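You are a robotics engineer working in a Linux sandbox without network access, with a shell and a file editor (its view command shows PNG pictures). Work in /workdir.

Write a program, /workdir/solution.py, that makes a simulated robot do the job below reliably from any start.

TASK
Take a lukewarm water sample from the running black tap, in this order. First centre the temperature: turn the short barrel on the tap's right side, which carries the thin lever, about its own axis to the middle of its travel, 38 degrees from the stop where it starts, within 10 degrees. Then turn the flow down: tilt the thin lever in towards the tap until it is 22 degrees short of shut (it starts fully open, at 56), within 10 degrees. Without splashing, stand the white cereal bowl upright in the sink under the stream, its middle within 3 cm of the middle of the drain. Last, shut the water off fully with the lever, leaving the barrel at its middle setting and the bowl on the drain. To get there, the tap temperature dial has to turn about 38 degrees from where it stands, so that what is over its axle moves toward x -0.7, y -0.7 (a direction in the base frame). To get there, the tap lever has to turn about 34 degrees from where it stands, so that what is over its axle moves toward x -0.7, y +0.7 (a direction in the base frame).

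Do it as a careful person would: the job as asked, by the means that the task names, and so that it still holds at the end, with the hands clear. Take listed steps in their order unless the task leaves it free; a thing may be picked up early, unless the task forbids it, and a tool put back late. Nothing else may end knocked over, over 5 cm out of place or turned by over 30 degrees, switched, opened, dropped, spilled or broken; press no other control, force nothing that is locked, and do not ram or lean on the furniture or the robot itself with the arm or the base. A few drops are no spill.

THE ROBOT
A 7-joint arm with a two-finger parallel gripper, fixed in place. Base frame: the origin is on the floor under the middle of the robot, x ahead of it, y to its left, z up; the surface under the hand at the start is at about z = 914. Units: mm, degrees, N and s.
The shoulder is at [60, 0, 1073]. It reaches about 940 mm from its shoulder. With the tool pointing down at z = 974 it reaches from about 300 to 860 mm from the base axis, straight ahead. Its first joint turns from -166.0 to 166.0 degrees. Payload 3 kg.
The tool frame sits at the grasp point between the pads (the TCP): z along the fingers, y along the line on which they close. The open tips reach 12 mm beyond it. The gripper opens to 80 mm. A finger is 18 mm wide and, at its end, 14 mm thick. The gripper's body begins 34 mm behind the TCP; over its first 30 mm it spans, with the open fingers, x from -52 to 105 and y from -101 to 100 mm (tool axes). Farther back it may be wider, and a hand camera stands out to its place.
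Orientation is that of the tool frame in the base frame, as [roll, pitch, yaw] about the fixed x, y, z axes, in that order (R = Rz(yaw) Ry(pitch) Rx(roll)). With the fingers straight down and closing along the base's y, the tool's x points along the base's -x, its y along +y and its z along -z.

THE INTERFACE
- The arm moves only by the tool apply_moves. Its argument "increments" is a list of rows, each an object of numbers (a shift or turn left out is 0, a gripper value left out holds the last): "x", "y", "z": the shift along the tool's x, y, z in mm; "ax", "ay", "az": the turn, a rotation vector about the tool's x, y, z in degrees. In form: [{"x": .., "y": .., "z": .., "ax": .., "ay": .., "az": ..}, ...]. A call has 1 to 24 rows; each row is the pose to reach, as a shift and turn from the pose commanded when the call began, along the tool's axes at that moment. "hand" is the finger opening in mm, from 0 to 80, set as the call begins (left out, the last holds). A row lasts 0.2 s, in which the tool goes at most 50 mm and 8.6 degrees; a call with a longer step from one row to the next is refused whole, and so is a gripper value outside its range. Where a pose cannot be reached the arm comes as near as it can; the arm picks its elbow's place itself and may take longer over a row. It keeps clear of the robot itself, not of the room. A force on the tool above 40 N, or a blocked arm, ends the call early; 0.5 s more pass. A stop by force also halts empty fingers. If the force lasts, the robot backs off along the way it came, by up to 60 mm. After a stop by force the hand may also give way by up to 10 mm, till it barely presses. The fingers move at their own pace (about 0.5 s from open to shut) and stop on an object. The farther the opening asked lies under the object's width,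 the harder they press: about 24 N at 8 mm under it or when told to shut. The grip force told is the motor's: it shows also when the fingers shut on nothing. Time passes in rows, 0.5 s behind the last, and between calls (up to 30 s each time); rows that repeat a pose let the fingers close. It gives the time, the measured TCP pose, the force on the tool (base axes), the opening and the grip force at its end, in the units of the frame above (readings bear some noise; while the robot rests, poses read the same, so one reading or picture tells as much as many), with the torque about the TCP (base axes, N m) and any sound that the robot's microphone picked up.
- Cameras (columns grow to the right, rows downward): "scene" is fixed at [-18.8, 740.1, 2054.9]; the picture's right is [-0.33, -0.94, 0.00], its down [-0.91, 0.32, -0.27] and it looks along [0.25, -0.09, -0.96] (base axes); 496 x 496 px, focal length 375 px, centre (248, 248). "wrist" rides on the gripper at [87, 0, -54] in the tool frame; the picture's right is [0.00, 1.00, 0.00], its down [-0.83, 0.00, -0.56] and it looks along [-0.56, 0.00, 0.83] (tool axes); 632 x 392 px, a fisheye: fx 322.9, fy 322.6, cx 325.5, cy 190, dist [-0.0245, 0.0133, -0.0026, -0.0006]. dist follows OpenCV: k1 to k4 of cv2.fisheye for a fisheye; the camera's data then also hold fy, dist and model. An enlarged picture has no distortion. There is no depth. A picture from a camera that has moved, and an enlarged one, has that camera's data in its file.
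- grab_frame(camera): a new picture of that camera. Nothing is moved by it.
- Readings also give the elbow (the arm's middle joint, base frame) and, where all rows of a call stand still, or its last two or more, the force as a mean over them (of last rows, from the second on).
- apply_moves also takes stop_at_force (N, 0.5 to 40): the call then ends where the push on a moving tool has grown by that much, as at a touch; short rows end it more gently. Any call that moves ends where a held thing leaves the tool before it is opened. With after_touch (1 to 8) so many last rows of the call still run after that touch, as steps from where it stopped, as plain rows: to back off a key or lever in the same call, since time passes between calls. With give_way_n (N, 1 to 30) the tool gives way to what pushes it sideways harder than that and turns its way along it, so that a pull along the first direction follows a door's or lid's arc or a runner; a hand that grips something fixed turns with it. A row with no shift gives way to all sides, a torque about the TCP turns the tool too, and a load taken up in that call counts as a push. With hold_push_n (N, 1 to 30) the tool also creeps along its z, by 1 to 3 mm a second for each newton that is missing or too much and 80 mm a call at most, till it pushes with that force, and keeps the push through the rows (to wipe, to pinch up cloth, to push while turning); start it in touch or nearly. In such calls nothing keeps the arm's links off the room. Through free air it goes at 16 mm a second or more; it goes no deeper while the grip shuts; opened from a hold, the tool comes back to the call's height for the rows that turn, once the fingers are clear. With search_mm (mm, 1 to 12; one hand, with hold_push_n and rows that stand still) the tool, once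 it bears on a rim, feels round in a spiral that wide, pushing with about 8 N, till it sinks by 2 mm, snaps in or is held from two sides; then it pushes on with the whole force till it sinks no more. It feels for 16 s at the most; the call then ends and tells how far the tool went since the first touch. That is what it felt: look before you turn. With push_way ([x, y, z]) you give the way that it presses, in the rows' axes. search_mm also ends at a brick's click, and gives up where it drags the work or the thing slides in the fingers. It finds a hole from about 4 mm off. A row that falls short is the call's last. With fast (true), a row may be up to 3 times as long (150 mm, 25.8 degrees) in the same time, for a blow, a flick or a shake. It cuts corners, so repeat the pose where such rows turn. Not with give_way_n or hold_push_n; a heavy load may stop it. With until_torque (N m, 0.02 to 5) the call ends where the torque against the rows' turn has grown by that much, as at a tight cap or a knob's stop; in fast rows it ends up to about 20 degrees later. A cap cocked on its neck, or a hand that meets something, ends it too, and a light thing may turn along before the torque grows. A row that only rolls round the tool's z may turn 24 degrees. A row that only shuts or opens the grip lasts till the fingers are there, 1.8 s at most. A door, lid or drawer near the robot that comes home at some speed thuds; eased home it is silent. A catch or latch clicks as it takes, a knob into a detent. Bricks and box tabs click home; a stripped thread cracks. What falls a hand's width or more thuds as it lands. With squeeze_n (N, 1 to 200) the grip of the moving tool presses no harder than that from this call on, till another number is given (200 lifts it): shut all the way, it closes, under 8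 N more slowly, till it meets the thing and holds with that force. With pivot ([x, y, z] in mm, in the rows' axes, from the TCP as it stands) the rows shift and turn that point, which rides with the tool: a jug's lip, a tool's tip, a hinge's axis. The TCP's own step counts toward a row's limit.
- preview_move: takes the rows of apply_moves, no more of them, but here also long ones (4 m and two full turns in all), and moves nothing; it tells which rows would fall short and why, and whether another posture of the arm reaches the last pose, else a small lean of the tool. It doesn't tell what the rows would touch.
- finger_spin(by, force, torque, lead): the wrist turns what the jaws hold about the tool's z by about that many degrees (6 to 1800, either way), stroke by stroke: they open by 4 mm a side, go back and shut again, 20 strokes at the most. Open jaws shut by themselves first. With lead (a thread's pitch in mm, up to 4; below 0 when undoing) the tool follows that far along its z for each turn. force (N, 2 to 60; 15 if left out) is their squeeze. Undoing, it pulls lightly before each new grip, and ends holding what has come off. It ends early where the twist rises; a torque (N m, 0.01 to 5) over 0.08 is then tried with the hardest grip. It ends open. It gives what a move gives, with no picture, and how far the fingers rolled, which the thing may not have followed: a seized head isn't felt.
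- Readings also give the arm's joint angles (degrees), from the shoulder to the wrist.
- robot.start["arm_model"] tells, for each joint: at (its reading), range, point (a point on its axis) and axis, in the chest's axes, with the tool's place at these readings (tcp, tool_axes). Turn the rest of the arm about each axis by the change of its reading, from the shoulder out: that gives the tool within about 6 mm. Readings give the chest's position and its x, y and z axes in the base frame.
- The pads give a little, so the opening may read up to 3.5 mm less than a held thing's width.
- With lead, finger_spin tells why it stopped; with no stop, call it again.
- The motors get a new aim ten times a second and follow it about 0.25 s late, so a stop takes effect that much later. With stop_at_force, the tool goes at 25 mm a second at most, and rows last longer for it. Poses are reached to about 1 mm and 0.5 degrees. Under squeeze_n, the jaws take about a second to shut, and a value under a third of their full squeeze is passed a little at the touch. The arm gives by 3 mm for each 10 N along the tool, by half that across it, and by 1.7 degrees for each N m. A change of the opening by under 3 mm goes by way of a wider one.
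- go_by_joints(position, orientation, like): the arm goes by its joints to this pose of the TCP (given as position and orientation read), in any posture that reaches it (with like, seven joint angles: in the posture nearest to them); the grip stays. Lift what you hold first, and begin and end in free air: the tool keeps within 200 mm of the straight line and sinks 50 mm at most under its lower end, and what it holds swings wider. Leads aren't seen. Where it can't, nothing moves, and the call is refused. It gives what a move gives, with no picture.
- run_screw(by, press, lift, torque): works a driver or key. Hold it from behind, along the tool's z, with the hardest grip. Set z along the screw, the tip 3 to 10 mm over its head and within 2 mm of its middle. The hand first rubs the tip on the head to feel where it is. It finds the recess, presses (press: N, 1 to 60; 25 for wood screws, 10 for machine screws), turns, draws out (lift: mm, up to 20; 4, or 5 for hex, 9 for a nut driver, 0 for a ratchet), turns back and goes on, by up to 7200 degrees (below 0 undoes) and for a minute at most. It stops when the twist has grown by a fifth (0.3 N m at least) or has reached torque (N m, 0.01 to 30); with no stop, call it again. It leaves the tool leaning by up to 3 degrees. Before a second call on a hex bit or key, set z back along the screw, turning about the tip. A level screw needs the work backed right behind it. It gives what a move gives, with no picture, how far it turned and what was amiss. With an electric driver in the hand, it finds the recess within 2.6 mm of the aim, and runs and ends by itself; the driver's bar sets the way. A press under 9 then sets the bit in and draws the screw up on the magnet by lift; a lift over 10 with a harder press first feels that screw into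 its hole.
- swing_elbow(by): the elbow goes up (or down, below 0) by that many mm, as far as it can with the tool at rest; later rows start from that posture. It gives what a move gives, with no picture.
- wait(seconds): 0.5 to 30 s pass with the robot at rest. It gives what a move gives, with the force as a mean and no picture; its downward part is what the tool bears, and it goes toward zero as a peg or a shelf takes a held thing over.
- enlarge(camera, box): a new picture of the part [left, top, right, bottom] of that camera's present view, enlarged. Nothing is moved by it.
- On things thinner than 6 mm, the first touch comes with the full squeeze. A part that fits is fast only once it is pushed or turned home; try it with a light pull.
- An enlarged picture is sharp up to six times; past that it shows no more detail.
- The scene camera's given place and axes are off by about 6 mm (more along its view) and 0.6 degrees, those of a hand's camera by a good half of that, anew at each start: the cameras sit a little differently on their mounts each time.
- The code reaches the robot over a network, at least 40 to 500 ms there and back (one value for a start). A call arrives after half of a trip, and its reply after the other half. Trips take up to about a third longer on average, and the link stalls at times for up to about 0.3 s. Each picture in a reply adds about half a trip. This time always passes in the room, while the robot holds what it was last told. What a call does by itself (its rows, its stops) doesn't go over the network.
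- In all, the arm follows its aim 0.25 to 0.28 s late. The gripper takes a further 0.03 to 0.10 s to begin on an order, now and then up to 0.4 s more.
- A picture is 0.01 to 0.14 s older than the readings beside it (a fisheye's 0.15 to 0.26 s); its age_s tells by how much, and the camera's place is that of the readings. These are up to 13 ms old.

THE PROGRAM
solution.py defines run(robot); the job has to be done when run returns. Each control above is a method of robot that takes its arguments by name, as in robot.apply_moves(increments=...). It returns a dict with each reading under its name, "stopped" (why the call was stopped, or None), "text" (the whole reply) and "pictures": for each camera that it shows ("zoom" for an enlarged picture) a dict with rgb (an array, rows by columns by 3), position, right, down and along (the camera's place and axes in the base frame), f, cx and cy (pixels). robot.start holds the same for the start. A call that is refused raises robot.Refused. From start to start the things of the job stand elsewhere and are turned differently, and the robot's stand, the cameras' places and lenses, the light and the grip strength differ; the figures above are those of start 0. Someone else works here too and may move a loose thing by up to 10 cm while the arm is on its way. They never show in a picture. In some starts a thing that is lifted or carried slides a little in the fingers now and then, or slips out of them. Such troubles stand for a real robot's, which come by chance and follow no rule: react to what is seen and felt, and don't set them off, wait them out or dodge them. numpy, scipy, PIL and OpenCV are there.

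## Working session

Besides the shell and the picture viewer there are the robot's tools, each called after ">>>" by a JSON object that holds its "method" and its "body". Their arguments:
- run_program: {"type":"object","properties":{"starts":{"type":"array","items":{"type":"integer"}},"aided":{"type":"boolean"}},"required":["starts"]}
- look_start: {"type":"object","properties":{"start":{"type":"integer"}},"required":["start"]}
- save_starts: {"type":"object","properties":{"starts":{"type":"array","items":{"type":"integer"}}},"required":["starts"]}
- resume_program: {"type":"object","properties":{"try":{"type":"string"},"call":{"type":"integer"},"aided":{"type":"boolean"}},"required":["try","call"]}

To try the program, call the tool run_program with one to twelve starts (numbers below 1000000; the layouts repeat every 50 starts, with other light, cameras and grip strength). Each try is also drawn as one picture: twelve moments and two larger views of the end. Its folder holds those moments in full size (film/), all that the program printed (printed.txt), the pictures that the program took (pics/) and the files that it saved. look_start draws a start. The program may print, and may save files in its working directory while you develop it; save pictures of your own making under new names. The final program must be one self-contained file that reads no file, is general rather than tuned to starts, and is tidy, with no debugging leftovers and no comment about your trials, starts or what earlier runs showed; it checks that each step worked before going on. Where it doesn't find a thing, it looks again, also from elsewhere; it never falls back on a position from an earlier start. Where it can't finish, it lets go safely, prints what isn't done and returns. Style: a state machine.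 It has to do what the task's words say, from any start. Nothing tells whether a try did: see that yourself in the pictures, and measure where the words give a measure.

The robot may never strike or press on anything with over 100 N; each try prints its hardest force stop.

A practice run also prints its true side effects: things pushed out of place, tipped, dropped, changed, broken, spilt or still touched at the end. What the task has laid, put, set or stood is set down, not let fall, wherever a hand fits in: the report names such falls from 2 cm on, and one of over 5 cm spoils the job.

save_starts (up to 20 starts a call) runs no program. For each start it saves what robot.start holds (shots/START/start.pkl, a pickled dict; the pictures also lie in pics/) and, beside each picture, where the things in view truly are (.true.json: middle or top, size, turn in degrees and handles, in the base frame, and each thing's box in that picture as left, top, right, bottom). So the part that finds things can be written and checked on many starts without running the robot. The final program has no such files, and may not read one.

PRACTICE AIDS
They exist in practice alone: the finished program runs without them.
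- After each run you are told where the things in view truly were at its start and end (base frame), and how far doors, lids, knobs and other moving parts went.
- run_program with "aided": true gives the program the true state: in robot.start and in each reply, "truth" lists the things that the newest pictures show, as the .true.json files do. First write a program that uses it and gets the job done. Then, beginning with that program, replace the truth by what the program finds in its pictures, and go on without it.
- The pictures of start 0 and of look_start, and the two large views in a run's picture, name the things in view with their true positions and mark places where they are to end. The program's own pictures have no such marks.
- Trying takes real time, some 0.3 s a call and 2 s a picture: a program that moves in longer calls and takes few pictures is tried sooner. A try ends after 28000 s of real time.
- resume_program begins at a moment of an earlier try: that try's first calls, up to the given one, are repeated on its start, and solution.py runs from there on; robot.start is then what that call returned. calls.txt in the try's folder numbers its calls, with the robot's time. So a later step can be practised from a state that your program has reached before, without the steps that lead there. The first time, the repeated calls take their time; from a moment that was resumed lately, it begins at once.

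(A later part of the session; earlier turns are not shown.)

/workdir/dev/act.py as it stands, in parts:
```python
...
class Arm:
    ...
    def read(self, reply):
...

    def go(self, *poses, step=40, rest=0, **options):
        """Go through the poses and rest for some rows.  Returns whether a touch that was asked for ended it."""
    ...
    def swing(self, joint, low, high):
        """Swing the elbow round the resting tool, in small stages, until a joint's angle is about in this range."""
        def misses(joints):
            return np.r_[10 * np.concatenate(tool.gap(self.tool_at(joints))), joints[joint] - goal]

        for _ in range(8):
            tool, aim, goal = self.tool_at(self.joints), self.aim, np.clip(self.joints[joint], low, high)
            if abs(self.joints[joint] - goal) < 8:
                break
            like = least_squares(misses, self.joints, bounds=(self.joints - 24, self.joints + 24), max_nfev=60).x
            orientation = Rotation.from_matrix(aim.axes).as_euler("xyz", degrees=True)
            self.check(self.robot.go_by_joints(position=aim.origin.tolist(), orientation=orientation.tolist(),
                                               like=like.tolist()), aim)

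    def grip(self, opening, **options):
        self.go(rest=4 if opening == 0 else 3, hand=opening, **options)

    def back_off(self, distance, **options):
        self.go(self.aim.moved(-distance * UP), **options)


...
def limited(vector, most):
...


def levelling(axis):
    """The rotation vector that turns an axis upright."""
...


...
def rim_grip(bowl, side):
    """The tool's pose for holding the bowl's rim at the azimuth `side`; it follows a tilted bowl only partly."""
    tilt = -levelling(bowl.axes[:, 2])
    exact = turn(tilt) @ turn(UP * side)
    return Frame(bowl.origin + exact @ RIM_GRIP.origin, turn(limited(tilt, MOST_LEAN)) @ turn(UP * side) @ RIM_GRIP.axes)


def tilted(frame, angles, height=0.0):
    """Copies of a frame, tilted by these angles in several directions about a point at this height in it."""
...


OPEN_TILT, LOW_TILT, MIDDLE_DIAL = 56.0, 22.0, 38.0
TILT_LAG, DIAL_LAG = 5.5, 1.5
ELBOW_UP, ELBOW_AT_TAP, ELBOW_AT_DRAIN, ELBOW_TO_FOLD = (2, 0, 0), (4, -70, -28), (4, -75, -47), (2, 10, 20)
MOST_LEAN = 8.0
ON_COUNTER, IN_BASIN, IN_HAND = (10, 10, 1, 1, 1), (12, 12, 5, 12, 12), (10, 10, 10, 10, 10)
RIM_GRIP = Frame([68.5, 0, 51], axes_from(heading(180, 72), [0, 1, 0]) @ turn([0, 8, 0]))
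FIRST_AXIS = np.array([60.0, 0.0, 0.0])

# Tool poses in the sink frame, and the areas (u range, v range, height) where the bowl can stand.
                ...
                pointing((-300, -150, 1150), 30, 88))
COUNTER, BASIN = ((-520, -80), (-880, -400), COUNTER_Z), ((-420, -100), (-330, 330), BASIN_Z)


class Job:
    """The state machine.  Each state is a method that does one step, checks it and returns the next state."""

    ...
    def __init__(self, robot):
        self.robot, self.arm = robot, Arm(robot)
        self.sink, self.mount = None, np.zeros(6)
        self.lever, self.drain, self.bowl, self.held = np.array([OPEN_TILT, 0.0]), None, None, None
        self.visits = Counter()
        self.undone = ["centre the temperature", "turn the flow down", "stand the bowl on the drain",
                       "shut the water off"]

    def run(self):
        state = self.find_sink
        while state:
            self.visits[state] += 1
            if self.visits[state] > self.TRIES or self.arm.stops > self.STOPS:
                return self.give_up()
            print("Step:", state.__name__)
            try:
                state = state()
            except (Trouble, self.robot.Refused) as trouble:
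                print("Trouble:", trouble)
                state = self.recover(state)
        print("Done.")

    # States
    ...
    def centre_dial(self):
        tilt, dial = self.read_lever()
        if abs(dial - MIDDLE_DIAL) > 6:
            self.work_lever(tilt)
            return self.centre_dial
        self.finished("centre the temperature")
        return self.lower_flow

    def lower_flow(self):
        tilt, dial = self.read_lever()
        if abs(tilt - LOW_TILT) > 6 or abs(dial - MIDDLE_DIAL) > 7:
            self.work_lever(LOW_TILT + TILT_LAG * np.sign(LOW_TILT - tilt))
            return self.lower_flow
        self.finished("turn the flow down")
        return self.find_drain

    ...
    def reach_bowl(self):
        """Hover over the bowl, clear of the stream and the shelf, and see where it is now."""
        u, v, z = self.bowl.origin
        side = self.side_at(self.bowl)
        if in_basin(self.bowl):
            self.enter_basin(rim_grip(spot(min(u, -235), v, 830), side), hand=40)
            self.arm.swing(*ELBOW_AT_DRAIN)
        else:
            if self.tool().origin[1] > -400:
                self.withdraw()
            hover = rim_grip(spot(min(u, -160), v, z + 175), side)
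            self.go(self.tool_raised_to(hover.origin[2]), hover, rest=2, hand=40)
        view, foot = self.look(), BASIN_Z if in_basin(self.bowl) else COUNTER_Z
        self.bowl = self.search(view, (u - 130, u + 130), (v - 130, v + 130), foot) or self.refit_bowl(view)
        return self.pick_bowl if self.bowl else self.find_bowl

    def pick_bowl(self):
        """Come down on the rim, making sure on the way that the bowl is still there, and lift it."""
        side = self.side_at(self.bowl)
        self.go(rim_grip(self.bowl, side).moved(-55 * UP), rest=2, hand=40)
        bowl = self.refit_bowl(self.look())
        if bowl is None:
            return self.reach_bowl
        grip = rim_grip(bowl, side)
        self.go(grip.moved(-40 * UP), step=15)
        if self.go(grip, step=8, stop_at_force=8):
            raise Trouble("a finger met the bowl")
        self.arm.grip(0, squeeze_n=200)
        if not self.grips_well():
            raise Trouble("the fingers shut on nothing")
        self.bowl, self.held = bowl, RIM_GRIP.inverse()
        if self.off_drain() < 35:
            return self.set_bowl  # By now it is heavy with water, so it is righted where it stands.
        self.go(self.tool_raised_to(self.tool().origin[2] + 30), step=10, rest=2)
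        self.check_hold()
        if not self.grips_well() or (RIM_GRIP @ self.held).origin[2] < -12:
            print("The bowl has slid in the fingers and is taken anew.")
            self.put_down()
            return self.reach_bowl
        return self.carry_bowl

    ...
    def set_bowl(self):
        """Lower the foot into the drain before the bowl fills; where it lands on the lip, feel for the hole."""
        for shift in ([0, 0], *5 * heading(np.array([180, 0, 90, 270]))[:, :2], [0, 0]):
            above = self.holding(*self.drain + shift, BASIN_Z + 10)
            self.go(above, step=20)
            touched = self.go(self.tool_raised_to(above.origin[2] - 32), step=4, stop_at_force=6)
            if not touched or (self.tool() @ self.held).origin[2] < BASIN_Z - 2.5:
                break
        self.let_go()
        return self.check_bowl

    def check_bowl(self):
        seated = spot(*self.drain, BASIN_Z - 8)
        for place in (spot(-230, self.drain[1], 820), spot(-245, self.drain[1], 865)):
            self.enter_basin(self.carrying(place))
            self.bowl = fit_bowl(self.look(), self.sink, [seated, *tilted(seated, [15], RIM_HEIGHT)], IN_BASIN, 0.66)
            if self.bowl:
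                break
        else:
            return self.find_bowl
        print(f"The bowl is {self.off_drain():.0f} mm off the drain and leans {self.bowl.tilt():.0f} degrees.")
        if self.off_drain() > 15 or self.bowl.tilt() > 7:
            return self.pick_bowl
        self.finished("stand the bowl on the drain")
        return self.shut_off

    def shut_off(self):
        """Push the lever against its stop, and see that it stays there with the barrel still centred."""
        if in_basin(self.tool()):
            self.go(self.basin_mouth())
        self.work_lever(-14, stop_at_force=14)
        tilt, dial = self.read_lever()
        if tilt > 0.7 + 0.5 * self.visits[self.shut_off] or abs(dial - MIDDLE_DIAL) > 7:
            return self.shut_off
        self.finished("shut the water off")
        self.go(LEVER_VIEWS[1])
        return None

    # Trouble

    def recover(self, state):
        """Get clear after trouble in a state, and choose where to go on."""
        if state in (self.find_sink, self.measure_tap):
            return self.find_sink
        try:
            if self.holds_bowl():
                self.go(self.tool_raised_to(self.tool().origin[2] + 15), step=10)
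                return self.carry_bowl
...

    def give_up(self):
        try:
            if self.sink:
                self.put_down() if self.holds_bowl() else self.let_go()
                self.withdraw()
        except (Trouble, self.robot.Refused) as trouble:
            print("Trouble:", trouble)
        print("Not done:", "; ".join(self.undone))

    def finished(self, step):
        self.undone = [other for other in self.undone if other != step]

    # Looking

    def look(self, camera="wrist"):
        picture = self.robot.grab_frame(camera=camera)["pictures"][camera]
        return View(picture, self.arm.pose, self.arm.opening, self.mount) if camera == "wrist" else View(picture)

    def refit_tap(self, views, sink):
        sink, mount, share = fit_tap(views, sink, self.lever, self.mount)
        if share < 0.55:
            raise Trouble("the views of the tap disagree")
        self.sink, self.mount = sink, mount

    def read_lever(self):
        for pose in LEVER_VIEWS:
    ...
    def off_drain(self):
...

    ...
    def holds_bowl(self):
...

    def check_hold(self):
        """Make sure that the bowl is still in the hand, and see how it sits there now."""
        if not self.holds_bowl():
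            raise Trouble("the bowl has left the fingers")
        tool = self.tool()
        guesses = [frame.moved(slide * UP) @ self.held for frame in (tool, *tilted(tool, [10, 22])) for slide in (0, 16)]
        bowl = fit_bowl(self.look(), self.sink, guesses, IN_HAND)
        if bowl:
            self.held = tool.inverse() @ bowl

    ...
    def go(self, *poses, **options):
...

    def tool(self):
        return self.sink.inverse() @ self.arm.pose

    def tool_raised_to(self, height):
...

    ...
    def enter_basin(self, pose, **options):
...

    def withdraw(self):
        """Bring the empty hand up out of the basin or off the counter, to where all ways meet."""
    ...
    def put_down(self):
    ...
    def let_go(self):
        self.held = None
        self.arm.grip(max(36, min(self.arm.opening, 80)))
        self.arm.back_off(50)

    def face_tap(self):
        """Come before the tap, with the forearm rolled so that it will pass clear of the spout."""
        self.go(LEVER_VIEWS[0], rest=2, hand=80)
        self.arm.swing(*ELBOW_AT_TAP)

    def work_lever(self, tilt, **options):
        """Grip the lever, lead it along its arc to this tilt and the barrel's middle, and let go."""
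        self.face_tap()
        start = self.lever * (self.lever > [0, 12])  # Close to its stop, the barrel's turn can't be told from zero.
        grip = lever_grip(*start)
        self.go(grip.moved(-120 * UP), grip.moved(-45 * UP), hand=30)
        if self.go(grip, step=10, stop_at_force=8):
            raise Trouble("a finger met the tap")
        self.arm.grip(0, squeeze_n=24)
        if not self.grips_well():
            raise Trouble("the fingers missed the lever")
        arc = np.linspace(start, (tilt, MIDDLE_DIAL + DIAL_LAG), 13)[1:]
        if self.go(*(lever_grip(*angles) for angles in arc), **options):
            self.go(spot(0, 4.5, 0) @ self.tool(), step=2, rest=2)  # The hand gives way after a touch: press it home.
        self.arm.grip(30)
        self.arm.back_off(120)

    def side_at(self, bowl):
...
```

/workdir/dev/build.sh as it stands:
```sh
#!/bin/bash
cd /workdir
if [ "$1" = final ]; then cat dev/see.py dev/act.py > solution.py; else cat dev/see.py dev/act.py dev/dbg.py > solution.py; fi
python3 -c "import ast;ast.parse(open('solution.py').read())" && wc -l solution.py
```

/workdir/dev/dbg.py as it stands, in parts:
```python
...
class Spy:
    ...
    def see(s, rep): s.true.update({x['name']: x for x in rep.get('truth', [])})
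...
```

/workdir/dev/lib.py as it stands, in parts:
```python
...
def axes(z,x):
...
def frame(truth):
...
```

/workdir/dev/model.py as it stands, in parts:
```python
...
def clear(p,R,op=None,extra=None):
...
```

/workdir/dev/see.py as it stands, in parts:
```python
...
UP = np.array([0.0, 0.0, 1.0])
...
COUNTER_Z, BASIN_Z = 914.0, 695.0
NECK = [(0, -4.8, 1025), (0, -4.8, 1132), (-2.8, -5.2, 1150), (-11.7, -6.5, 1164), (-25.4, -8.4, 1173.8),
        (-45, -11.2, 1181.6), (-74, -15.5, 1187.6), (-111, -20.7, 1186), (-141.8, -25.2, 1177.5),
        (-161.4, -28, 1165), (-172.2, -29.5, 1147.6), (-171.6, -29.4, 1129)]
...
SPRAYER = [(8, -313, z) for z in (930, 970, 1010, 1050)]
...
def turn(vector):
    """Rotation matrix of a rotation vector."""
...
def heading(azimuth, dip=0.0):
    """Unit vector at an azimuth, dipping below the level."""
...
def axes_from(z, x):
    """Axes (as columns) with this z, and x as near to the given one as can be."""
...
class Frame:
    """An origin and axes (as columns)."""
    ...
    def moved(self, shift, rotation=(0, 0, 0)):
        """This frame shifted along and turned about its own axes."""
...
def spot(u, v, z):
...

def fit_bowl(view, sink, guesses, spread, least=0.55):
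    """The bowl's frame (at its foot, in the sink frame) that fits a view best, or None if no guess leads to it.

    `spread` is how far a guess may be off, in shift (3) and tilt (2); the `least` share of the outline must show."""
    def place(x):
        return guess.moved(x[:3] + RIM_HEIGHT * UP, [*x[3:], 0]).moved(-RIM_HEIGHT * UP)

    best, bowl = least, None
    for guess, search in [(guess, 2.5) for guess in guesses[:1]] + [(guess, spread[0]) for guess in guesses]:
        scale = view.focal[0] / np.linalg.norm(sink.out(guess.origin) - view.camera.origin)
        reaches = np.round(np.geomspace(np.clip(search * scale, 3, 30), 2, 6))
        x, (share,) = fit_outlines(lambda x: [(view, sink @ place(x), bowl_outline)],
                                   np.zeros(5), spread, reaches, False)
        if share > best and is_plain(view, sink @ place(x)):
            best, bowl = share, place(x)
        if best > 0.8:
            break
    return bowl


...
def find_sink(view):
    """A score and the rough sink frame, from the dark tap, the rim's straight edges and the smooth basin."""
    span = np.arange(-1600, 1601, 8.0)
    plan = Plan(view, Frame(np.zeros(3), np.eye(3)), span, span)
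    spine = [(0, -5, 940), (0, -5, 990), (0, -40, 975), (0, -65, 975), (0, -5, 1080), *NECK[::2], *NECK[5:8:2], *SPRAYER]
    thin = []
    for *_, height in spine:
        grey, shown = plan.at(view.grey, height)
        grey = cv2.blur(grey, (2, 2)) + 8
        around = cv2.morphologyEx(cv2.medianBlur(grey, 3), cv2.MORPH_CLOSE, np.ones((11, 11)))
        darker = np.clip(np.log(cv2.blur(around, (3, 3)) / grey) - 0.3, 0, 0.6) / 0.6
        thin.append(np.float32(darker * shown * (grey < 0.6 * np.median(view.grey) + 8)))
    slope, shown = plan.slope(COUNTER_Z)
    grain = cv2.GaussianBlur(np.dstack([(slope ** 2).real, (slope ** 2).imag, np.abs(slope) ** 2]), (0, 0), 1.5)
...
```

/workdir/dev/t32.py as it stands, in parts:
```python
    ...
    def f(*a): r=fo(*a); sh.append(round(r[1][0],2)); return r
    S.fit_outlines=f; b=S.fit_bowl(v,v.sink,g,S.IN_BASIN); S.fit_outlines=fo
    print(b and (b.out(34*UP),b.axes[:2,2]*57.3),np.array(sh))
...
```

```bash
cd /workdir; grep -n -B6 -A12 "Trouble" runs/026_start31/log.txt | cut -c1-230 | head -120; echo; grep -h "squeeze_n': \(24\|15\)" runs/02[0-6]*/log.txt | sed -E 's/.*F \[([^]]*)\].*/\1/' | awk '{s=sqrt($1*$1+$2*$2+$3*$3); printf "%.0f\n", s}' | sort -n | uniq -c
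```

```text
20-       fit_lever (array([55.5, -2.8]), [1.0, 1.0, 1.0])
21-The lever is at 55.5 and the barrel at -2.8 degrees.
22-    mv t23.7 3 {'hand': 80} [-200.7 -141.  1049.2] F [ 0.5 -0.6  0. ] T [ 1.  3. -4.] op 80.1 q [-50, 19, 0, 108, -26, 23, 39]  
23-    mv t28.1 17 {'hand': 30} [ -28.  -123.5 1045.8] F [ 0.2 -0.9  1.2] T [-0.  4.  1.] op 29.9 q [-72, 48, 22, 69, -33, 26, -74]  
24-    mv t30.4 5 {'stop_at_force': 8} [  -0.7 -109.1 1012.7] F [ 0.6  0.3 -0.5] T [ 0. -1.  2.] op 29.9 q [-69, 59, 21, 55, -32, 28, -77]  
25-    mv t31.2 4 {'hand': 0, 'squeeze_n': 24} [  -1.3 -109.7 1011.2] F [-3.9 -2.6 -1. ] T [2. 5. 4.] op 11.1 q [-69, 58, 21, 55, -32, 28, -77] stopped in row 1: the force on the tool passed its limit at 40 N (the readings are fro
26:Trouble: stopped in row 1: the force on the tool passed its limit at 40 N (the readings are from after the stop); the commanded pose is now the measured one
27-    mv t32.4 3 {'hand': 36} [  -1.  -109.5 1011.6] F [-0.1 -0.9  0.6] T [1. 2. 1.] op 36.7 q [-69, 59, 22, 55, -32, 29, -77]  
28-    mv t33.5 2 {} [ -30.  -124.9 1048.2] F [-0.6  0.1  0.2] T [-3. -2. -1.] op 36.7 q [-72, 47, 22, 70, -33, 26, -74]  
29-Step: centre_dial
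30-    mv t37.5 17 {'hand': 80} [-199.6 -139.1 1050.5] F [-0.2  0.2 -0.1] T [-2.  2.  4.] op 79.7 q [-45, 19, -6, 108, -22, 22, 36]  
31-    pic 7 wrist TRUE [55.3, 1.0] (array([-322.8, -479.9,  949.4]), 0) True
32-       fit_lever (array([54.8, -3. ]), [1.0, 1.0, 1.0])
33-The lever is at 54.8 and the barrel at -3.0 degrees.
34-    mv t39.1 3 {'hand': 80} [-199.5 -139.2 1050.4] F [-1.2  0.3 -0.1] T [ 2.  0. -3.] op 79.7 q [-45, 19, -6, 108, -22, 22, 36]  
35-    mv t43.3 17 {'hand': 30} [ -24.5 -122.6 1045.9] F [ 0.1 -0.2 -0.3] T [-0.  1.  2.] op 30.0 q [-70, 48, 18, 68, -29, 25, -76]  
36-    mv t45.6 5 {'stop_at_force': 8} [  -0.5 -107.8 1013. ] F [-0.1 -0.3  0.8] T [-4. -0. -1.] op 30.0 q [-67, 58, 18, 55, -28, 28, -78]  
37-    mv t47.2 4 {'hand': 0, 'squeeze_n': 24} [  -0.4 -108.3 1012.3] F [-0.8 -2.2  1. ] T [-20.    6.9  12. ] op 11.3 q [-67, 58, 18, 54, -28, 29, -79]  
38-    mv t50.2 12 {} [ -23.6 -107.6 1005.2] F [-2.1 -3.   2.1] T [-28.    4.9  15. ] op 11.0 q [-64, 52, 11, 66, -23, 22, -48]  
--
109-    mv t141.6 5 {} [-297.7   -8.6  870.4] F [ 0.8 -0.9  1.2] T [-5. -2. -2.] op 36.2 q [-48, 49, 19, 78, -40, 58, -11]  
110-    pic 17 wrist TRUE [19.6, 38.0] (array([-168.6,  -10.3,  723.4]), 13) True
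111-       fit_bowl ((array([-169.3,  -10.8,  724. ]), 'foot', array([-176.7,  -11.1,  690.8]), 'lean', array([12.4,  0.4])), [0.81])
112-The bowl is 7 mm off the drain and leans 13 degrees.
113-Step: pick_bowl
114-    mv t143.5 5 {'hand': 40} [-250.9   12.7  822.3] F [ 0.1  0.  -0.1] T [-3. -0. -1.] op 40.5 q [-40, 80, 14, 25, -29, 81, -17]  
115:Trouble: the arm fell short of its aim
116-    mv t144.6 3 {'hand': 40.5} [-250.9   12.6  822.3] F [-0.3 -0.4  0.3] T [-3. -0.  2.] op 40.5 q [-40, 80, 14, 25, -29, 81, -17]  
117-    mv t145.8 2 {} [-260.3   20.9  870.7] F [-0.3 -0.1  0.5] T [0. 0. 3.] op 40.5 q [-38, 77, 12, 24, -26, 85, -18]  
118-Step: find_bowl
119-    pic 18 scene TRUE [19.6, 38.0] (array([-168.6,  -10.3,  723.4]), 13) True
120-       fit_bowl (None, [0.39, 0.39, 0.41, 0.56])
121-       fit_bowl (None, [0.59, 0.59, 0.37, 0.33, 0.6, 0.61, 0.59, 0.58, 0.59, 0.58])
122-    mv t150.9 15 {} [-299.5 -247.7 1148.7] F [0.2 0.8 0. ] T [ 1. -2. -1.] op 40.5 q [-75, -12, 23, 129, -3, 34, 16]  
123-    mv t153.4 10 {'hand': 80} [-302.3 -478.1 1231.9] F [0.7 0.3 0.2] T [2. 3. 2.] op 80.1 q [-90, -20, 13, 116, 2, 79, 33]  
124-    pic 19 wrist TRUE [19.6, 38.0] (array([-168.6,  -10.3,  723.4]), 13) True
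125-       fit_bowl (None, [0.52, 0.56, 0.18, 0.6])
126-       fit_bowl ((array([-173. ,  -10.4,  729. ]), 'foot', array([-180.8,  -10.5,  695.9]), 'lean', array([13.1,  0.2])), [0.92])
127-Step: reach_bowl
--
130-    joints t161.4 [-295.5   19.7  882.8] like [-48, 63, 31, 52, -47, 80, 8] q [-48, 64, 32, 52, -48, 80, 9] 
131-    pic 20 wrist TRUE [19.6, 38.0] (array([-168.6,  -10.3,  723.4]), 13) True
132-       fit_bowl (None, [0.21, 0.19, 0.54, 0.22, 0.27, 0.23, 0.12, 0.28, 0.29, 0.22])
133-       fit_bowl ((array([-169.6,  -10.2,  723.7]), 'foot', array([-177. ,  -10.6,  690.5]), 'lean', array([12.4,  0.6])), [0.82])
134-Step: pick_bowl
135-    mv t163.3 5 {'hand': 40} [-268.1   20.8  847.1] F [-0.9 -0.1 -0.4] T [-5. -6.  3.] op 39.9 q [-41, 80, 29, 24, -44, 87, -6]  
136:Trouble: the arm fell short of its aim
137-    mv t164.5 3 {'hand': 39.9} [-267.8   20.8  847.6] F [-0.4 -0.2  0.5] T [-2. -3.  1.] op 39.9 q [-42, 79, 29, 26, -45, 86, -5]  
138-    mv t166.7 2 {} [-274.1   27.   879.3] F [ 0.9 -0.2 -0.8] T [ 4. -2. -2.] op 39.9 q [-34, 73, 0, 29, -16, 84, -9]  
139:Trouble: the arm fell short of its aim
140-    mv t167.9 3 {'hand': 39.9} [-274.    26.8  879.3] F [ 0.2 -0.1 -0.5] T [-2.  1.  0.] op 39.9 q [-34, 73, 0, 29, -16, 84, -9]  
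141-    mv t168.8 2 {} [-277.7   30.3  895.1] F [0.3 0.5 0.3] T [ 3. -4.  0.] op 39.9 q [-33, 73, -2, 27, -14, 86, -10]  
142:Trouble: the arm fell short of its aim
143-Not done: stand the bowl on the drain; shut the water off

     11 0
     54 1
     19 2
     28 3
     21 4
     11 5
      1 6
```

```bash
cd /workdir; cat dev/t30.py; python3 dev/t30.py 019 020 021 022 023 024 025 026 2>&1 | cut -c1-400 | tail -30
```

```text
import re,glob,sys,numpy as np
from collections import defaultdict
num=lambda s:[float(x) for x in re.findall(r'-?\d+\.?\d*',s)]
D=defaultdict(list)
for f in sorted(sum((glob.glob(f'runs/{p}*/log.txt') for p in sys.argv[1:]),[])):
    st=''
    for l in open(f).read().replace('array(','').split('\n'):
        if l.startswith('Step'): st=l[6:].strip()
        if 'TRUE' in l: tr=num(l.split('TRUE')[1]); cam=l.split()[2]
        if 'fit_bowl' in l:
            sh=max(num(l.split('[')[-1]) or [0])
            if 'None' in l: D[st,cam,'none'].append(sh)
            else: a=num(l); D[st,cam,'ok' if np.hypot(a[0]-tr[2],a[1]-tr[3])<25 else 'WRONG'].append(sh)
for k in sorted(D): print(k,len(D[k]),sorted(D[k])[:14] if k[2]=='ok' else sorted(D[k])[::-1][:14])
('carry_bowl', 'wrist', 'none') 2 [0.47, 0.38]
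('carry_bowl', 'wrist', 'ok') 72 [0.71, 0.72, 0.79, 0.79, 0.8, 0.8, 0.8, 0.81, 0.81, 0.81, 0.81, 0.82, 0.82, 0.82]
('check_bowl', 'wrist', 'none') 1 [0.61]
('check_bowl', 'wrist', 'ok') 38 [0.79, 0.81, 0.81, 0.81, 0.81, 0.82, 0.82, 0.82, 0.83, 0.83, 0.83, 0.84, 0.84, 0.86]
('find_bowl', 'scene', 'WRONG') 2 [0.63, 0.62]
('find_bowl', 'scene', 'none') 42 [0.73, 0.73, 0.72, 0.71, 0.69, 0.69, 0.68, 0.67, 0.66, 0.63, 0.63, 0.61, 0.61, 0.6]
('find_bowl', 'scene', 'ok') 57 [0.67, 0.67, 0.68, 0.71, 0.81, 0.81, 0.84, 0.86, 0.87, 0.88, 0.88, 0.89, 0.9, 0.92]
('find_bowl', 'wrist', 'WRONG') 5 [0.71, 0.67, 0.67, 0.66, 0.65]
('find_bowl', 'wrist', 'none') 37 [0.72, 0.7, 0.7, 0.69, 0.68, 0.67, 0.66, 0.66, 0.65, 0.64, 0.64, 0.63, 0.63, 0.63]
('find_bowl', 'wrist', 'ok') 19 [0.63, 0.7, 0.74, 0.9, 0.91, 0.91, 0.92, 0.95, 0.98, 0.99, 1.0, 1.0, 1.0, 1.0]
('pick_bowl', 'wrist', 'none') 16 [1.0, 1.0, 0.99, 0.98, 0.98, 0.93, 0.92, 0.44, 0.38, 0.35, 0.35, 0.31, 0.3, 0.28]
('pick_bowl', 'wrist', 'ok') 115 [0.56, 0.66, 0.76, 0.81, 0.83, 0.84, 0.85, 0.85, 0.85, 0.85, 0.86, 0.86, 0.87, 0.87]
('reach_bowl', 'wrist', 'none') 12 [0.76, 0.59, 0.57, 0.56, 0.54, 0.48, 0.47, 0.41, 0.41, 0.41, 0.32, 0.32]
('reach_bowl', 'wrist', 'ok') 82 [0.62, 0.77, 0.82, 0.82, 0.82, 0.83, 0.83, 0.84, 0.84, 0.84, 0.84, 0.86, 0.87, 0.87]
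('set_bowl', 'wrist', 'ok') 31 [0.77, 0.78, 0.79, 0.79, 0.81, 0.81, 0.81, 0.82, 0.82, 0.83, 0.85, 0.86, 0.86, 0.86]
```

```bash
cd /workdir; python3 - <<'E'
import re,glob
num=lambda s:[float(x) for x in re.findall(r'-?\d+\.?\d*',s)]
R=[];Lw=[];D=[]
for f in sorted(glob.glob('runs/0*/log.txt')):
    st=''
    for l in open(f).read().replace('array(','').split('\n'):
        if l.startswith('Step'): st=l[6:].strip()
        if 'TRUE' in l: tr=num(l.split('TRUE')[1])
        if l.startswith('The lever'):
            a=num(l)
            if st=='shut_off': R.append((a[0],tr[0],a[1],tr[1],f[5:8]))
            if st=='lower_flow' and tr[0]<40: Lw.append((a[0],tr[0],f[5:8]))
print(sorted((r[0],r[1]) for r in R)); print(sorted(r[3] for r in R)); print([(r[1],r[2]) for r in Lw if r[2]>='023'])
E
```

```text
[(-0.6, 0.0), (-0.5, 0.0), (-0.5, -0.0), (-0.5, 0.0), (-0.5, 0.0), (-0.4, 0.0), (-0.4, 0.0), (-0.4, -0.0), (-0.3, -0.0), (-0.3, 0.0), (-0.2, -0.0), (-0.2, -0.0), (-0.2, 0.0), (-0.2, 0.0), (-0.1, 0.0), (-0.1, -0.0), (-0.0, -0.0), (-0.0, -0.0), (0.1, 0.0), (0.1, -0.0), (0.1, -0.0), (0.1, 0.0), (0.1, 0.0), (0.1, 0.0), (0.3, 0.0), (0.3, -0.0), (0.3, 0.0), (0.4, -0.0), (0.5, 0.0), (0.6, -0.0), (0.6, 0.1), (0.7, -0.0), (0.7, 0.0), (1.0, 0.0), (1.0, 0.0), (1.0, 0.0), (1.1, -0.0), (1.1, 0.0), (1.1, 0.1), (1.2, -0.0), (1.2, -0.0), (1.6, 1.7), (2.2, 1.7)]
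[33.1, 35.0, 35.0, 35.0, 35.3, 35.3, 36.0, 36.1, 36.3, 36.5, 36.6, 36.7, 36.7, 36.8, 36.9, 36.9, 37.0, 37.0, 37.0, 37.1, 37.1, 37.1, 37.1, 37.1, 37.1, 37.2, 37.4, 37.4, 37.5, 37.5, 37.6, 37.6, 37.7, 37.7, 37.8, 37.9, 37.9, 38.2, 38.3, 38.4, 38.5, 38.6, 38.6]
[(22.2, '023'), (22.4, '023'), (21.0, '023'), (24.7, '023'), (18.6, '025'), (22.0, '025'), (21.7, '025'), (19.3, '025'), (21.8, '025'), (19.7, '025'), (20.9, '025'), (19.6, '025'), (19.7, '026'), (22.2, '026'), (21.1, '026'), (23.4, '026'), (21.3, '026'), (20.6, '026'), (19.6, '026'), (26.5, '026')]
```

```bash
cd /workdir; python3 - <<'E'
s=open('dev/act.py').read()
def rep(a,b,n=1):
    global s
    assert s.count(a)>=1,a
    s=s.replace(a,b) if n==0 else s.replace(a,b,n)
rep('''            like = least_squares(misses, self.joints, bounds=(self.joints - 24, self.joints + 24), max_nfev=60).x
''','''            like = least_squares(misses, self.joints, bounds=(self.joints - 24, self.joints + 24), max_nfev=60).x
            if abs(like[joint] - self.joints[joint]) < 2 or abs(like[1]) > max(65, abs(self.joints[1])):
                break  # The swing would gain nothing, or bring the elbow too low.
''')
rep('''    def grip(self, opening, **options):
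        self.go(rest=4 if opening == 0 else 3, hand=opening, **options)

    def back_off(self, distance, **options):
        self.go(self.aim.moved(-distance * UP), **options)
''','''    def close(self, squeeze):
        self.go(rest=4, hand=0, squeeze_n=squeeze)

    def release(self, opening, distance):
        """Open the fingers, then draw them back along their length."""
        self.go(rest=3, hand=opening)
        self.go(self.aim.moved(-distance * UP))
''')
rep('''    tilt = -levelling(bowl.axes[:, 2])
    exact = turn(tilt) @ turn(UP * side)
    return Frame(bowl.origin + exact @ RIM_GRIP.origin, turn(limited(tilt, MOST_LEAN)) @ turn(UP * side) @ RIM_GRIP.axes)
''','''    tilt = -levelling(bowl.axes[:, 2])
    lean = limited(np.minimum(tilt, [90, 0, 0]), MOST_LEAN)  # A lean toward the wall would cost too much reach.
    place = bowl.origin + turn(tilt) @ turn(UP * side) @ RIM_GRIP.origin
    return Frame(place, turn(lean) @ turn(UP * side) @ RIM_GRIP.axes)
''')
rep('''OPEN_TILT, LOW_TILT, MIDDLE_DIAL = 56.0, 22.0, 38.0
TILT_LAG, DIAL_LAG = 5.5, 1.5
ELBOW_UP, ELBOW_AT_TAP, ELBOW_AT_DRAIN, ELBOW_TO_FOLD = (2, 0, 0), (4, -70, -28), (4, -75, -47), (2, 10, 20)
MOST_LEAN = 8.0
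ON_COUNTER, IN_BASIN, IN_HAND = (10, 10, 1, 1, 1), (12, 12, 5, 12, 12), (10, 10, 10, 10, 10)
RIM_GRIP = Frame([68.5, 0, 51], axes_from(heading(180, 72), [0, 1, 0]) @ turn([0, 8, 0]))
FIRST_AXIS = np.array([60.0, 0.0, 0.0])
''','''# The task's settings, and how far lever and barrel lag behind the hand that leads them, as arm and pads give.
OPEN_TILT, LOW_TILT, MIDDLE_DIAL = 56.0, 22.0, 38.0
TILT_LAG, DIAL_LAG = 5.0, 1.5

# Postures of the elbow, as (joint, least angle, greatest angle).
ELBOW_UP = 2, 0, 0  # The upper arm can pass through upright without rolling over.
ELBOW_TO_FOLD = 2, 10, 20  # The same, on the way out of the basin.
ELBOW_AT_TAP = 4, -70, -28  # The forearm passes clear of the spout.
ELBOW_AT_DRAIN = 4, -75, -47  # The forearm passes clear of the counter's edge and the stream.
FIRST_AXIS = np.array([60.0, 0.0, 0.0])

# The tool on the bowl's rim, in the bowl's frame, and how far the tool may lean from that for a tilted bowl.
RIM_GRIP = Frame([68.5, 0, 51], axes_from(heading(180, 72), [0, 1, 0]) @ turn([0, 8, 0]))
MOST_LEAN = 8.0

# How far the bowl may be from a guess, in shift (3) and tilt (2).
ON_COUNTER, IN_BASIN, IN_HAND = (10, 10, 1, 1, 1), (12, 12, 5, 12, 12), (10, 10, 10, 10, 10)
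''')
rep('''COUNTER, BASIN = ((-520, -80), (-880, -400), COUNTER_Z), ((-420, -100), (-330, 330), BASIN_Z)
''','''COUNTER, BASIN = ((-520, -80), (-880, -400), COUNTER_Z), ((-420, -100), (-330, 330), BASIN_Z)

STEPS = CENTRE, LOWER, STAND, SHUT = ("centre the temperature", "turn the flow down", "stand the bowl on the drain",
                                      "shut the water off")
''')
rep('''        self.visits = Counter()
        self.undone = ["centre the temperature", "turn the flow down", "stand the bowl on the drain",
                       "shut the water off"]
''','''        self.visits, self.done = Counter(), set()
''')
rep('''        self.sink, self.mount = None, np.zeros(6)
        self.lever, self.drain, self.bowl, self.held = np.array([OPEN_TILT, 0.0]), None, None, None
''','''        self.sink, self.mount = None, np.zeros(6)  # The sink frame, and the error of the hand camera's mounting.
        self.lever, self.drain = np.array([OPEN_TILT, 0.0]), None  # The lever's (tilt, dial), the drain's (u, v).
        self.bowl, self.held = None, None  # The bowl in the sink frame, and in the tool frame while it is held.
''')
rep('self.finished("centre the temperature")','self.done.add(CENTRE)')
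rep('self.finished("turn the flow down")','self.done.add(LOWER)')
rep('self.finished("stand the bowl on the drain")','self.done.add(STAND)')
rep('self.finished("shut the water off")','self.done.add(SHUT)')
rep('''
    def finished(self, step):
        self.undone = [other for other in self.undone if other != step]
''','')
rep('''        try:
            if self.sink:
                self.put_down() if self.holds_bowl() else self.let_go()
                self.withdraw()
        except (Trouble, self.robot.Refused) as trouble:
            print("Trouble:", trouble)
        print("Not done:", "; ".join(self.undone))
''','''        """Let go and get clear; where only the bowl was in the way of the end, don't leave the water running."""
        try:
            if self.holds_bowl():
                self.put_down()
            if self.sink:
                self.withdraw()
            if self.done == {CENTRE, LOWER}:
                self.shut_off()
        except (Trouble, self.robot.Refused) as trouble:
            print("Trouble:", trouble)
        print("Not done:", "; ".join(step for step in STEPS if step not in self.done))
''')
rep('''            self.enter_basin(rim_grip(spot(min(u, -235), v, 830), side), hand=40)
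            self.arm.swing(*ELBOW_AT_DRAIN)
''','''            self.enter_basin(rim_grip(spot(min(u, -235), v, 830), side), hand=40)
            if self.off_drain() < 120:
                self.arm.swing(*ELBOW_AT_DRAIN)
''')
rep("        self.arm.grip(0, squeeze_n=200)\n","        self.arm.close(200)\n")
rep('''        for shift in ([0, 0], *5 * heading(np.array([180, 0, 90, 270]))[:, :2], [0, 0]):
''','''        for tries, shift in enumerate(([0, 0], [-5, 0], [5, 0], [0, 5], [0, -5], [0, 0])):
''')
rep("step=4, stop_at_force=6)","step=4, stop_at_force=6 + tries)")
rep("IN_BASIN, 0.66)","IN_BASIN)")
rep('''        if tilt > 0.7 + 0.5 * self.visits[self.shut_off] or abs(dial - MIDDLE_DIAL) > 7:
''','''        allowance = 0.7 + 0.5 * self.visits[self.shut_off]  # What stays after several pushes is the picture's error.
        if tilt > allowance or abs(dial - MIDDLE_DIAL) > 7:
''')
rep('''        guesses = [frame.moved(slide * UP) @ self.held for frame in (tool, *tilted(tool, [10, 22])) for slide in (0, 16)]
''','''        leaning = tool, *tilted(tool, [10, 22])
        guesses = [frame.moved(slide * UP) @ self.held for frame in leaning for slide in (0, 16)]
''')
rep('''        self.arm.grip(max(36, min(self.arm.opening, 80)))
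        self.arm.back_off(50)
''','''        self.arm.release(max(36, min(self.arm.opening, 80)), 50)
''')
rep('''        self.arm.grip(0, squeeze_n=24)
''','''        self.arm.close(6)  # Slowly at first, since the lever may stand at a stop.
        self.arm.close(24)
''')
rep('''        self.arm.grip(30)
        self.arm.back_off(120)
''','''        self.arm.release(30, 120)
''')
rep('''        """Come before the tap, with the forearm rolled so that it will pass clear of the spout."""
''','')
open('dev/act.py','w').write(s)
s=open('dev/see.py').read()
rep("def fit_bowl(view, sink, guesses, spread, least=0.55):","def fit_bowl(view, sink, guesses, spread, least=0.65):")
rep('''    spine = [(0, -5, 940), (0, -5, 990), (0, -40, 975), (0, -65, 975), (0, -5, 1080), *NECK[::2], *NECK[5:8:2], *SPRAYER]
''','''    spine = [(0, -5, 940), (0, -5, 990), (0, -40, 975), (0, -65, 975), (0, -5, 1080),
             *NECK[::2], *NECK[5:8:2], *SPRAYER]
''')
open('dev/see.py','w').write(s)
E
dev/build.sh; awk 'length>120{print FILENAME": "FNR": "length}' dev/see.py dev/act.py; grep -n "grip(\|back_off" dev/act.py | head -30; OMP_NUM_THREADS=1 python3 dev/t34.py 0 36 2>/dev/null
```

```text
1049 solution.py
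94:def lever_grip(tilt, dial):
102:def rim_grip(bowl, side):
201:        self.go(lever_grip(*self.lever).moved(-150 * UP), rest=2)
248:            self.enter_basin(rim_grip(spot(min(u, -235), v, 830), side), hand=40)
254:            hover = rim_grip(spot(min(u, -160), v, z + 175), side)
263:        self.go(rim_grip(self.bowl, side).moved(-55 * UP), rest=2, hand=40)
267:        grip = rim_grip(bowl, side)
468:        grip = lever_grip(*start)
477:        if self.go(*(lever_grip(*angles) for angles in arc), **options):
491:            wrist = rim_grip(spot(*bowl.origin), side).out(-210 * UP)
498:        return rim_grip(place, self.side_at(place))
6 [-855, -351, 45] 64 shut_off 4 17 4 []
10 [-855, -250, 45] 107 shut_off 7 19 4 []
36 q3 pct [ 31.  57. 107.] swings [2. 4. 7.]
```

```bash
cd /workdir; python3 - <<'E'
s=open('dev/act.py').read()
def rep(a,b,n=1):
    global s
    assert s.count(a)>=1,a
    s=s.replace(a,b,n)
rep("                return self.give_up()\n","                state = self.give_up\n")
rep('''        print("Done.")
''','''        if len(self.done) == len(STEPS):
            print("Done.")
        else:
            print("Not done:", "; ".join(step for step in STEPS if step not in self.done))
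''')
i=s.index("    # Trouble\n"); j=s.index("    # Looking\n")
s=s[:i]+'''    def give_up(self):
        """Set down what is held and get clear.  Where the bowl is what failed, don't leave the water running."""
        self.arm.stops = 0
        if self.holds_bowl():
            self.put_down()
        if self.sink:
            self.withdraw()
        return self.shut_off if LOWER in self.done and not self.visits[self.shut_off] else None

    def recover(self, state):
        """Get clear after trouble in a state, and choose where to go on."""
        if state in (self.find_sink, self.measure_tap):
            return self.find_sink
        try:
            if self.holds_bowl() and state != self.give_up:
                self.go(self.tool_raised_to(self.tool().origin[2] + 15), step=10)
                return self.carry_bowl
            self.let_go()
        except (Trouble, self.robot.Refused) as trouble:
            print("Trouble:", trouble)
        if state in (self.reach_bowl, self.pick_bowl, self.carry_bowl, self.set_bowl):
            return self.find_bowl
        return None if state == self.give_up else state

'''+s[j:]
open('dev/act.py','w').write(s)
E
dev/build.sh; sed -n 125,330p dev/act.py
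```

```text
1046 solution.py
FIRST_AXIS = np.array([60.0, 0.0, 0.0])

# The tool on the bowl's rim, in the bowl's frame, and how far the tool may lean from that for a tilted bowl.
RIM_GRIP = Frame([68.5, 0, 51], axes_from(heading(180, 72), [0, 1, 0]) @ turn([0, 8, 0]))
MOST_LEAN = 8.0

# How far the bowl may be from a guess, in shift (3) and tilt (2).
ON_COUNTER, IN_BASIN, IN_HAND = (10, 10, 1, 1, 1), (12, 12, 5, 12, 12), (10, 10, 10, 10, 10)

# Tool poses in the sink frame, and the areas (u range, v range, height) where the bowl can stand.
OVERVIEW = pointing((-420, -300, 1230), 35, 68)
HUB = pointing((-300, -250, 1150), 25, 62)
LEVER_VIEWS = pointing((-200, -140, 1050), 22, 56), pointing((-260, -210, 1070), 28, 60)
SEARCH_VIEWS = (pointing((-300, -480, 1230), -20, 85), pointing((-300, -720, 1230), -10, 88),
                pointing((-300, -150, 1150), 30, 88))
COUNTER, BASIN = ((-520, -80), (-880, -400), COUNTER_Z), ((-420, -100), (-330, 330), BASIN_Z)

STEPS = CENTRE, LOWER, STAND, SHUT = ("centre the temperature", "turn the flow down", "stand the bowl on the drain",
                                      "shut the water off")


class Job:
    """The state machine.  Each state is a method that does one step, checks it and returns the next state."""

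    TRIES, STOPS = 6, 3  # It gives up after more visits to one state, or more unplanned stops of the arm.

    def __init__(self, robot):
        self.robot, self.arm = robot, Arm(robot)
        self.sink, self.mount = None, np.zeros(6)  # The sink frame, and the error of the hand camera's mounting.
        self.lever, self.drain = np.array([OPEN_TILT, 0.0]), None  # The lever's (tilt, dial), the drain's (u, v).
        self.bowl, self.held = None, None  # The bowl in the sink frame, and in the tool frame while it is held.
        self.visits, self.done = Counter(), set()

    def run(self):
        state = self.find_sink
        while state:
            self.visits[state] += 1
            if self.visits[state] > self.TRIES or self.arm.stops > self.STOPS:
                state = self.give_up
            print("Step:", state.__name__)
            try:
                state = state()
            except (Trouble, self.robot.Refused) as trouble:
                print("Trouble:", trouble)
                state = self.recover(state)
        if len(self.done) == len(STEPS):
            print("Done.")
        else:
            print("Not done:", "; ".join(step for step in STEPS if step not in self.done))

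    # States

    def find_sink(self):
        """Find the sink roughly; each further try looks from another place close to the robot."""
        tries = self.visits[self.find_sink]
        if tries > 1:
            x, y, _ = self.robot.start["position"] - FIRST_AXIS
            azimuth = np.degrees(np.arctan2(y, x)) + (0, 35, -35)[(tries - 2) % 3]
            self.arm.go(pointing(FIRST_AXIS + 350 * heading(azimuth) + 1300 * UP, azimuth, 70), rest=2, hand=80)
        for camera in ("scene", "wrist"):
            score, sink = find_sink(self.look(camera))
            if score > 0.9:
                self.sink = sink
                return self.measure_tap
        raise Trouble("the sink isn't in sight")

    def measure_tap(self):
        """Pin down the sink frame and the hand camera's mounting from three views of the tap."""
        self.go(OVERVIEW, rest=2, hand=80)
        self.arm.swing(*ELBOW_UP)
        self.mount = fit_mount(self.look())
        views = [self.look()]
        sink, score = snap_to_tap(views[0], self.sink, self.lever)
        if score < 0.6:
            raise Trouble("the tap isn't where the first look put it")
        self.refit_tap(views, sink)
        self.face_tap()
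        views.append(self.look())
        self.refit_tap(views, self.sink)
        self.go(lever_grip(*self.lever).moved(-150 * UP), rest=2)
        self.refit_tap(views + [self.look()], self.sink)
        return self.centre_dial

    def centre_dial(self):
        tilt, dial = self.read_lever()
        if abs(dial - MIDDLE_DIAL) > 6:
            self.work_lever(tilt)
            return self.centre_dial
        self.done.add(CENTRE)
        return self.lower_flow

    def lower_flow(self):
        tilt, dial = self.read_lever()
        if abs(tilt - LOW_TILT) > 6 or abs(dial - MIDDLE_DIAL) > 7:
            self.work_lever(LOW_TILT + TILT_LAG * np.sign(LOW_TILT - tilt))
            return self.lower_flow
        self.done.add(LOWER)
        return self.find_drain

    def find_drain(self):
        """Measure the drain with the hand turned as it will be when it sets the bowl down."""
        tries = self.visits[self.find_drain] - 1
        self.enter_basin(self.carrying(spot(-235, -10 - 15 * tries, 780 + 10 * tries)), hand=80)
        self.drain, contrast = find_drain(self.look(), self.sink)
        if contrast < 0.012:
            raise Trouble("the drain isn't in sight")
        return self.find_bowl

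    def find_bowl(self):
        """Look for the bowl with the scene camera, then with the hand camera from above counter and basin."""
        poses = SEARCH_VIEWS if self.visits[self.find_bowl] % 3 == 0 else (None, *SEARCH_VIEWS)
        for pose in poses:
            if pose:
                self.withdraw()
                self.go(pose, rest=2, hand=80)
            view = self.look("wrist" if pose else "scene")
            self.bowl = self.search(view, *COUNTER) or self.search(view, *BASIN)
            if self.bowl:
                return self.reach_bowl
        raise Trouble("the bowl isn't in sight")

    def reach_bowl(self):
        """Hover over the bowl, clear of the stream and the shelf, and see where it is now."""
        u, v, z = self.bowl.origin
        side = self.side_at(self.bowl)
        if in_basin(self.bowl):
            self.enter_basin(rim_grip(spot(min(u, -235), v, 830), side), hand=40)
            if self.off_drain() < 120:
                self.arm.swing(*ELBOW_AT_DRAIN)
        else:
            if self.tool().origin[1] > -400:
                self.withdraw()
            hover = rim_grip(spot(min(u, -160), v, z + 175), side)
            self.go(self.tool_raised_to(hover.origin[2]), hover, rest=2, hand=40)
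        view, foot = self.look(), BASIN_Z if in_basin(self.bowl) else COUNTER_Z
        self.bowl = self.search(view, (u - 130, u + 130), (v - 130, v + 130), foot) or self.refit_bowl(view)
        return self.pick_bowl if self.bowl else self.find_bowl

    def pick_bowl(self):
        """Come down on the rim, making sure on the way that the bowl is still there, and lift it."""
        side = self.side_at(self.bowl)
        self.go(rim_grip(self.bowl, side).moved(-55 * UP), rest=2, hand=40)
        bowl = self.refit_bowl(self.look())
        if bowl is None:
            return self.reach_bowl
        grip = rim_grip(bowl, side)
        self.go(grip.moved(-40 * UP), step=15)
        if self.go(grip, step=8, stop_at_force=8):
            raise Trouble("a finger met the bowl")
        self.arm.close(200)
        if not self.grips_well():
            raise Trouble("the fingers shut on nothing")
        self.bowl, self.held = bowl, RIM_GRIP.inverse()
        if self.off_drain() < 35:
            return self.set_bowl  # By now it is heavy with water, so it is righted where it stands.
        self.go(self.tool_raised_to(self.tool().origin[2] + 30), step=10, rest=2)
        self.check_hold()
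        if not self.grips_well() or (RIM_GRIP @ self.held).origin[2] < -12:
            print("The bowl has slid in the fingers and is taken anew.")
            self.put_down()
            return self.reach_bowl
        return self.carry_bowl

    def carry_bowl(self):
        """Carry the bowl low, clear of what stands along the wall, down into the basin and round the stream."""
        bowl = self.tool() @ self.held
        u, v, _ = bowl.origin
        ways = [] if in_basin(bowl) else [(min(u, -330), v, 950), (-300, max(v, -400), 950), (-230, -250, 935)]
        self.go(*(self.holding(*place) for place in (*ways, (-220, -235, 785))), step=25, rest=2)
        self.check_hold()
        self.go(self.holding(-250, -70, 795), step=25)
        self.arm.swing(*ELBOW_AT_DRAIN)
        self.go(self.holding(-240, 10, 785), self.holding(*self.drain + [-5, 12], BASIN_Z + 40), step=25)
        return self.set_bowl

    def set_bowl(self):
        """Lower the foot into the drain before the bowl fills; where it lands on the lip, feel for the hole."""
        for tries, shift in enumerate(([0, 0], [-5, 0], [5, 0], [0, 5], [0, -5], [0, 0])):
            above = self.holding(*self.drain + shift, BASIN_Z + 10)
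            self.go(above, step=20)
            touched = self.go(self.tool_raised_to(above.origin[2] - 32), step=4, stop_at_force=6 + tries)
            if not touched or (self.tool() @ self.held).origin[2] < BASIN_Z - 2.5:
                break
        self.let_go()
        return self.check_bowl

    def check_bowl(self):
        seated = spot(*self.drain, BASIN_Z - 8)
        for place in (spot(-230, self.drain[1], 820), spot(-245, self.drain[1], 865)):
            self.enter_basin(self.carrying(place))
            self.bowl = fit_bowl(self.look(), self.sink, [seated, *tilted(seated, [15], RIM_HEIGHT)], IN_BASIN)
            if self.bowl:
                break
        else:
            return self.find_bowl
        print(f"The bowl is {self.off_drain():.0f} mm off the drain and leans {self.bowl.tilt():.0f} degrees.")
        if self.off_drain() > 15 or self.bowl.tilt() > 7:
            return self.pick_bowl
        self.done.add(STAND)
        return self.shut_off

    def shut_off(self):
        """Push the lever against its stop, and see that it stays there with the barrel still centred."""
        if in_basin(self.tool()):
            self.go(self.basin_mouth())
        self.work_lever(-14, stop_at_force=14)
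```

```bash
cd /workdir; python3 - <<'E'
s=open('dev/act.py').read()
a='''        if state in (self.find_sink, self.measure_tap):
            return self.find_sink
'''
assert a in s
s=s.replace(a,'''        if state in (self.find_sink, self.measure_tap):
            self.sink = None
            return self.find_sink
''')
open('dev/act.py','w').write(s)
E
dev/build.sh
```

```text
1047 solution.py
```

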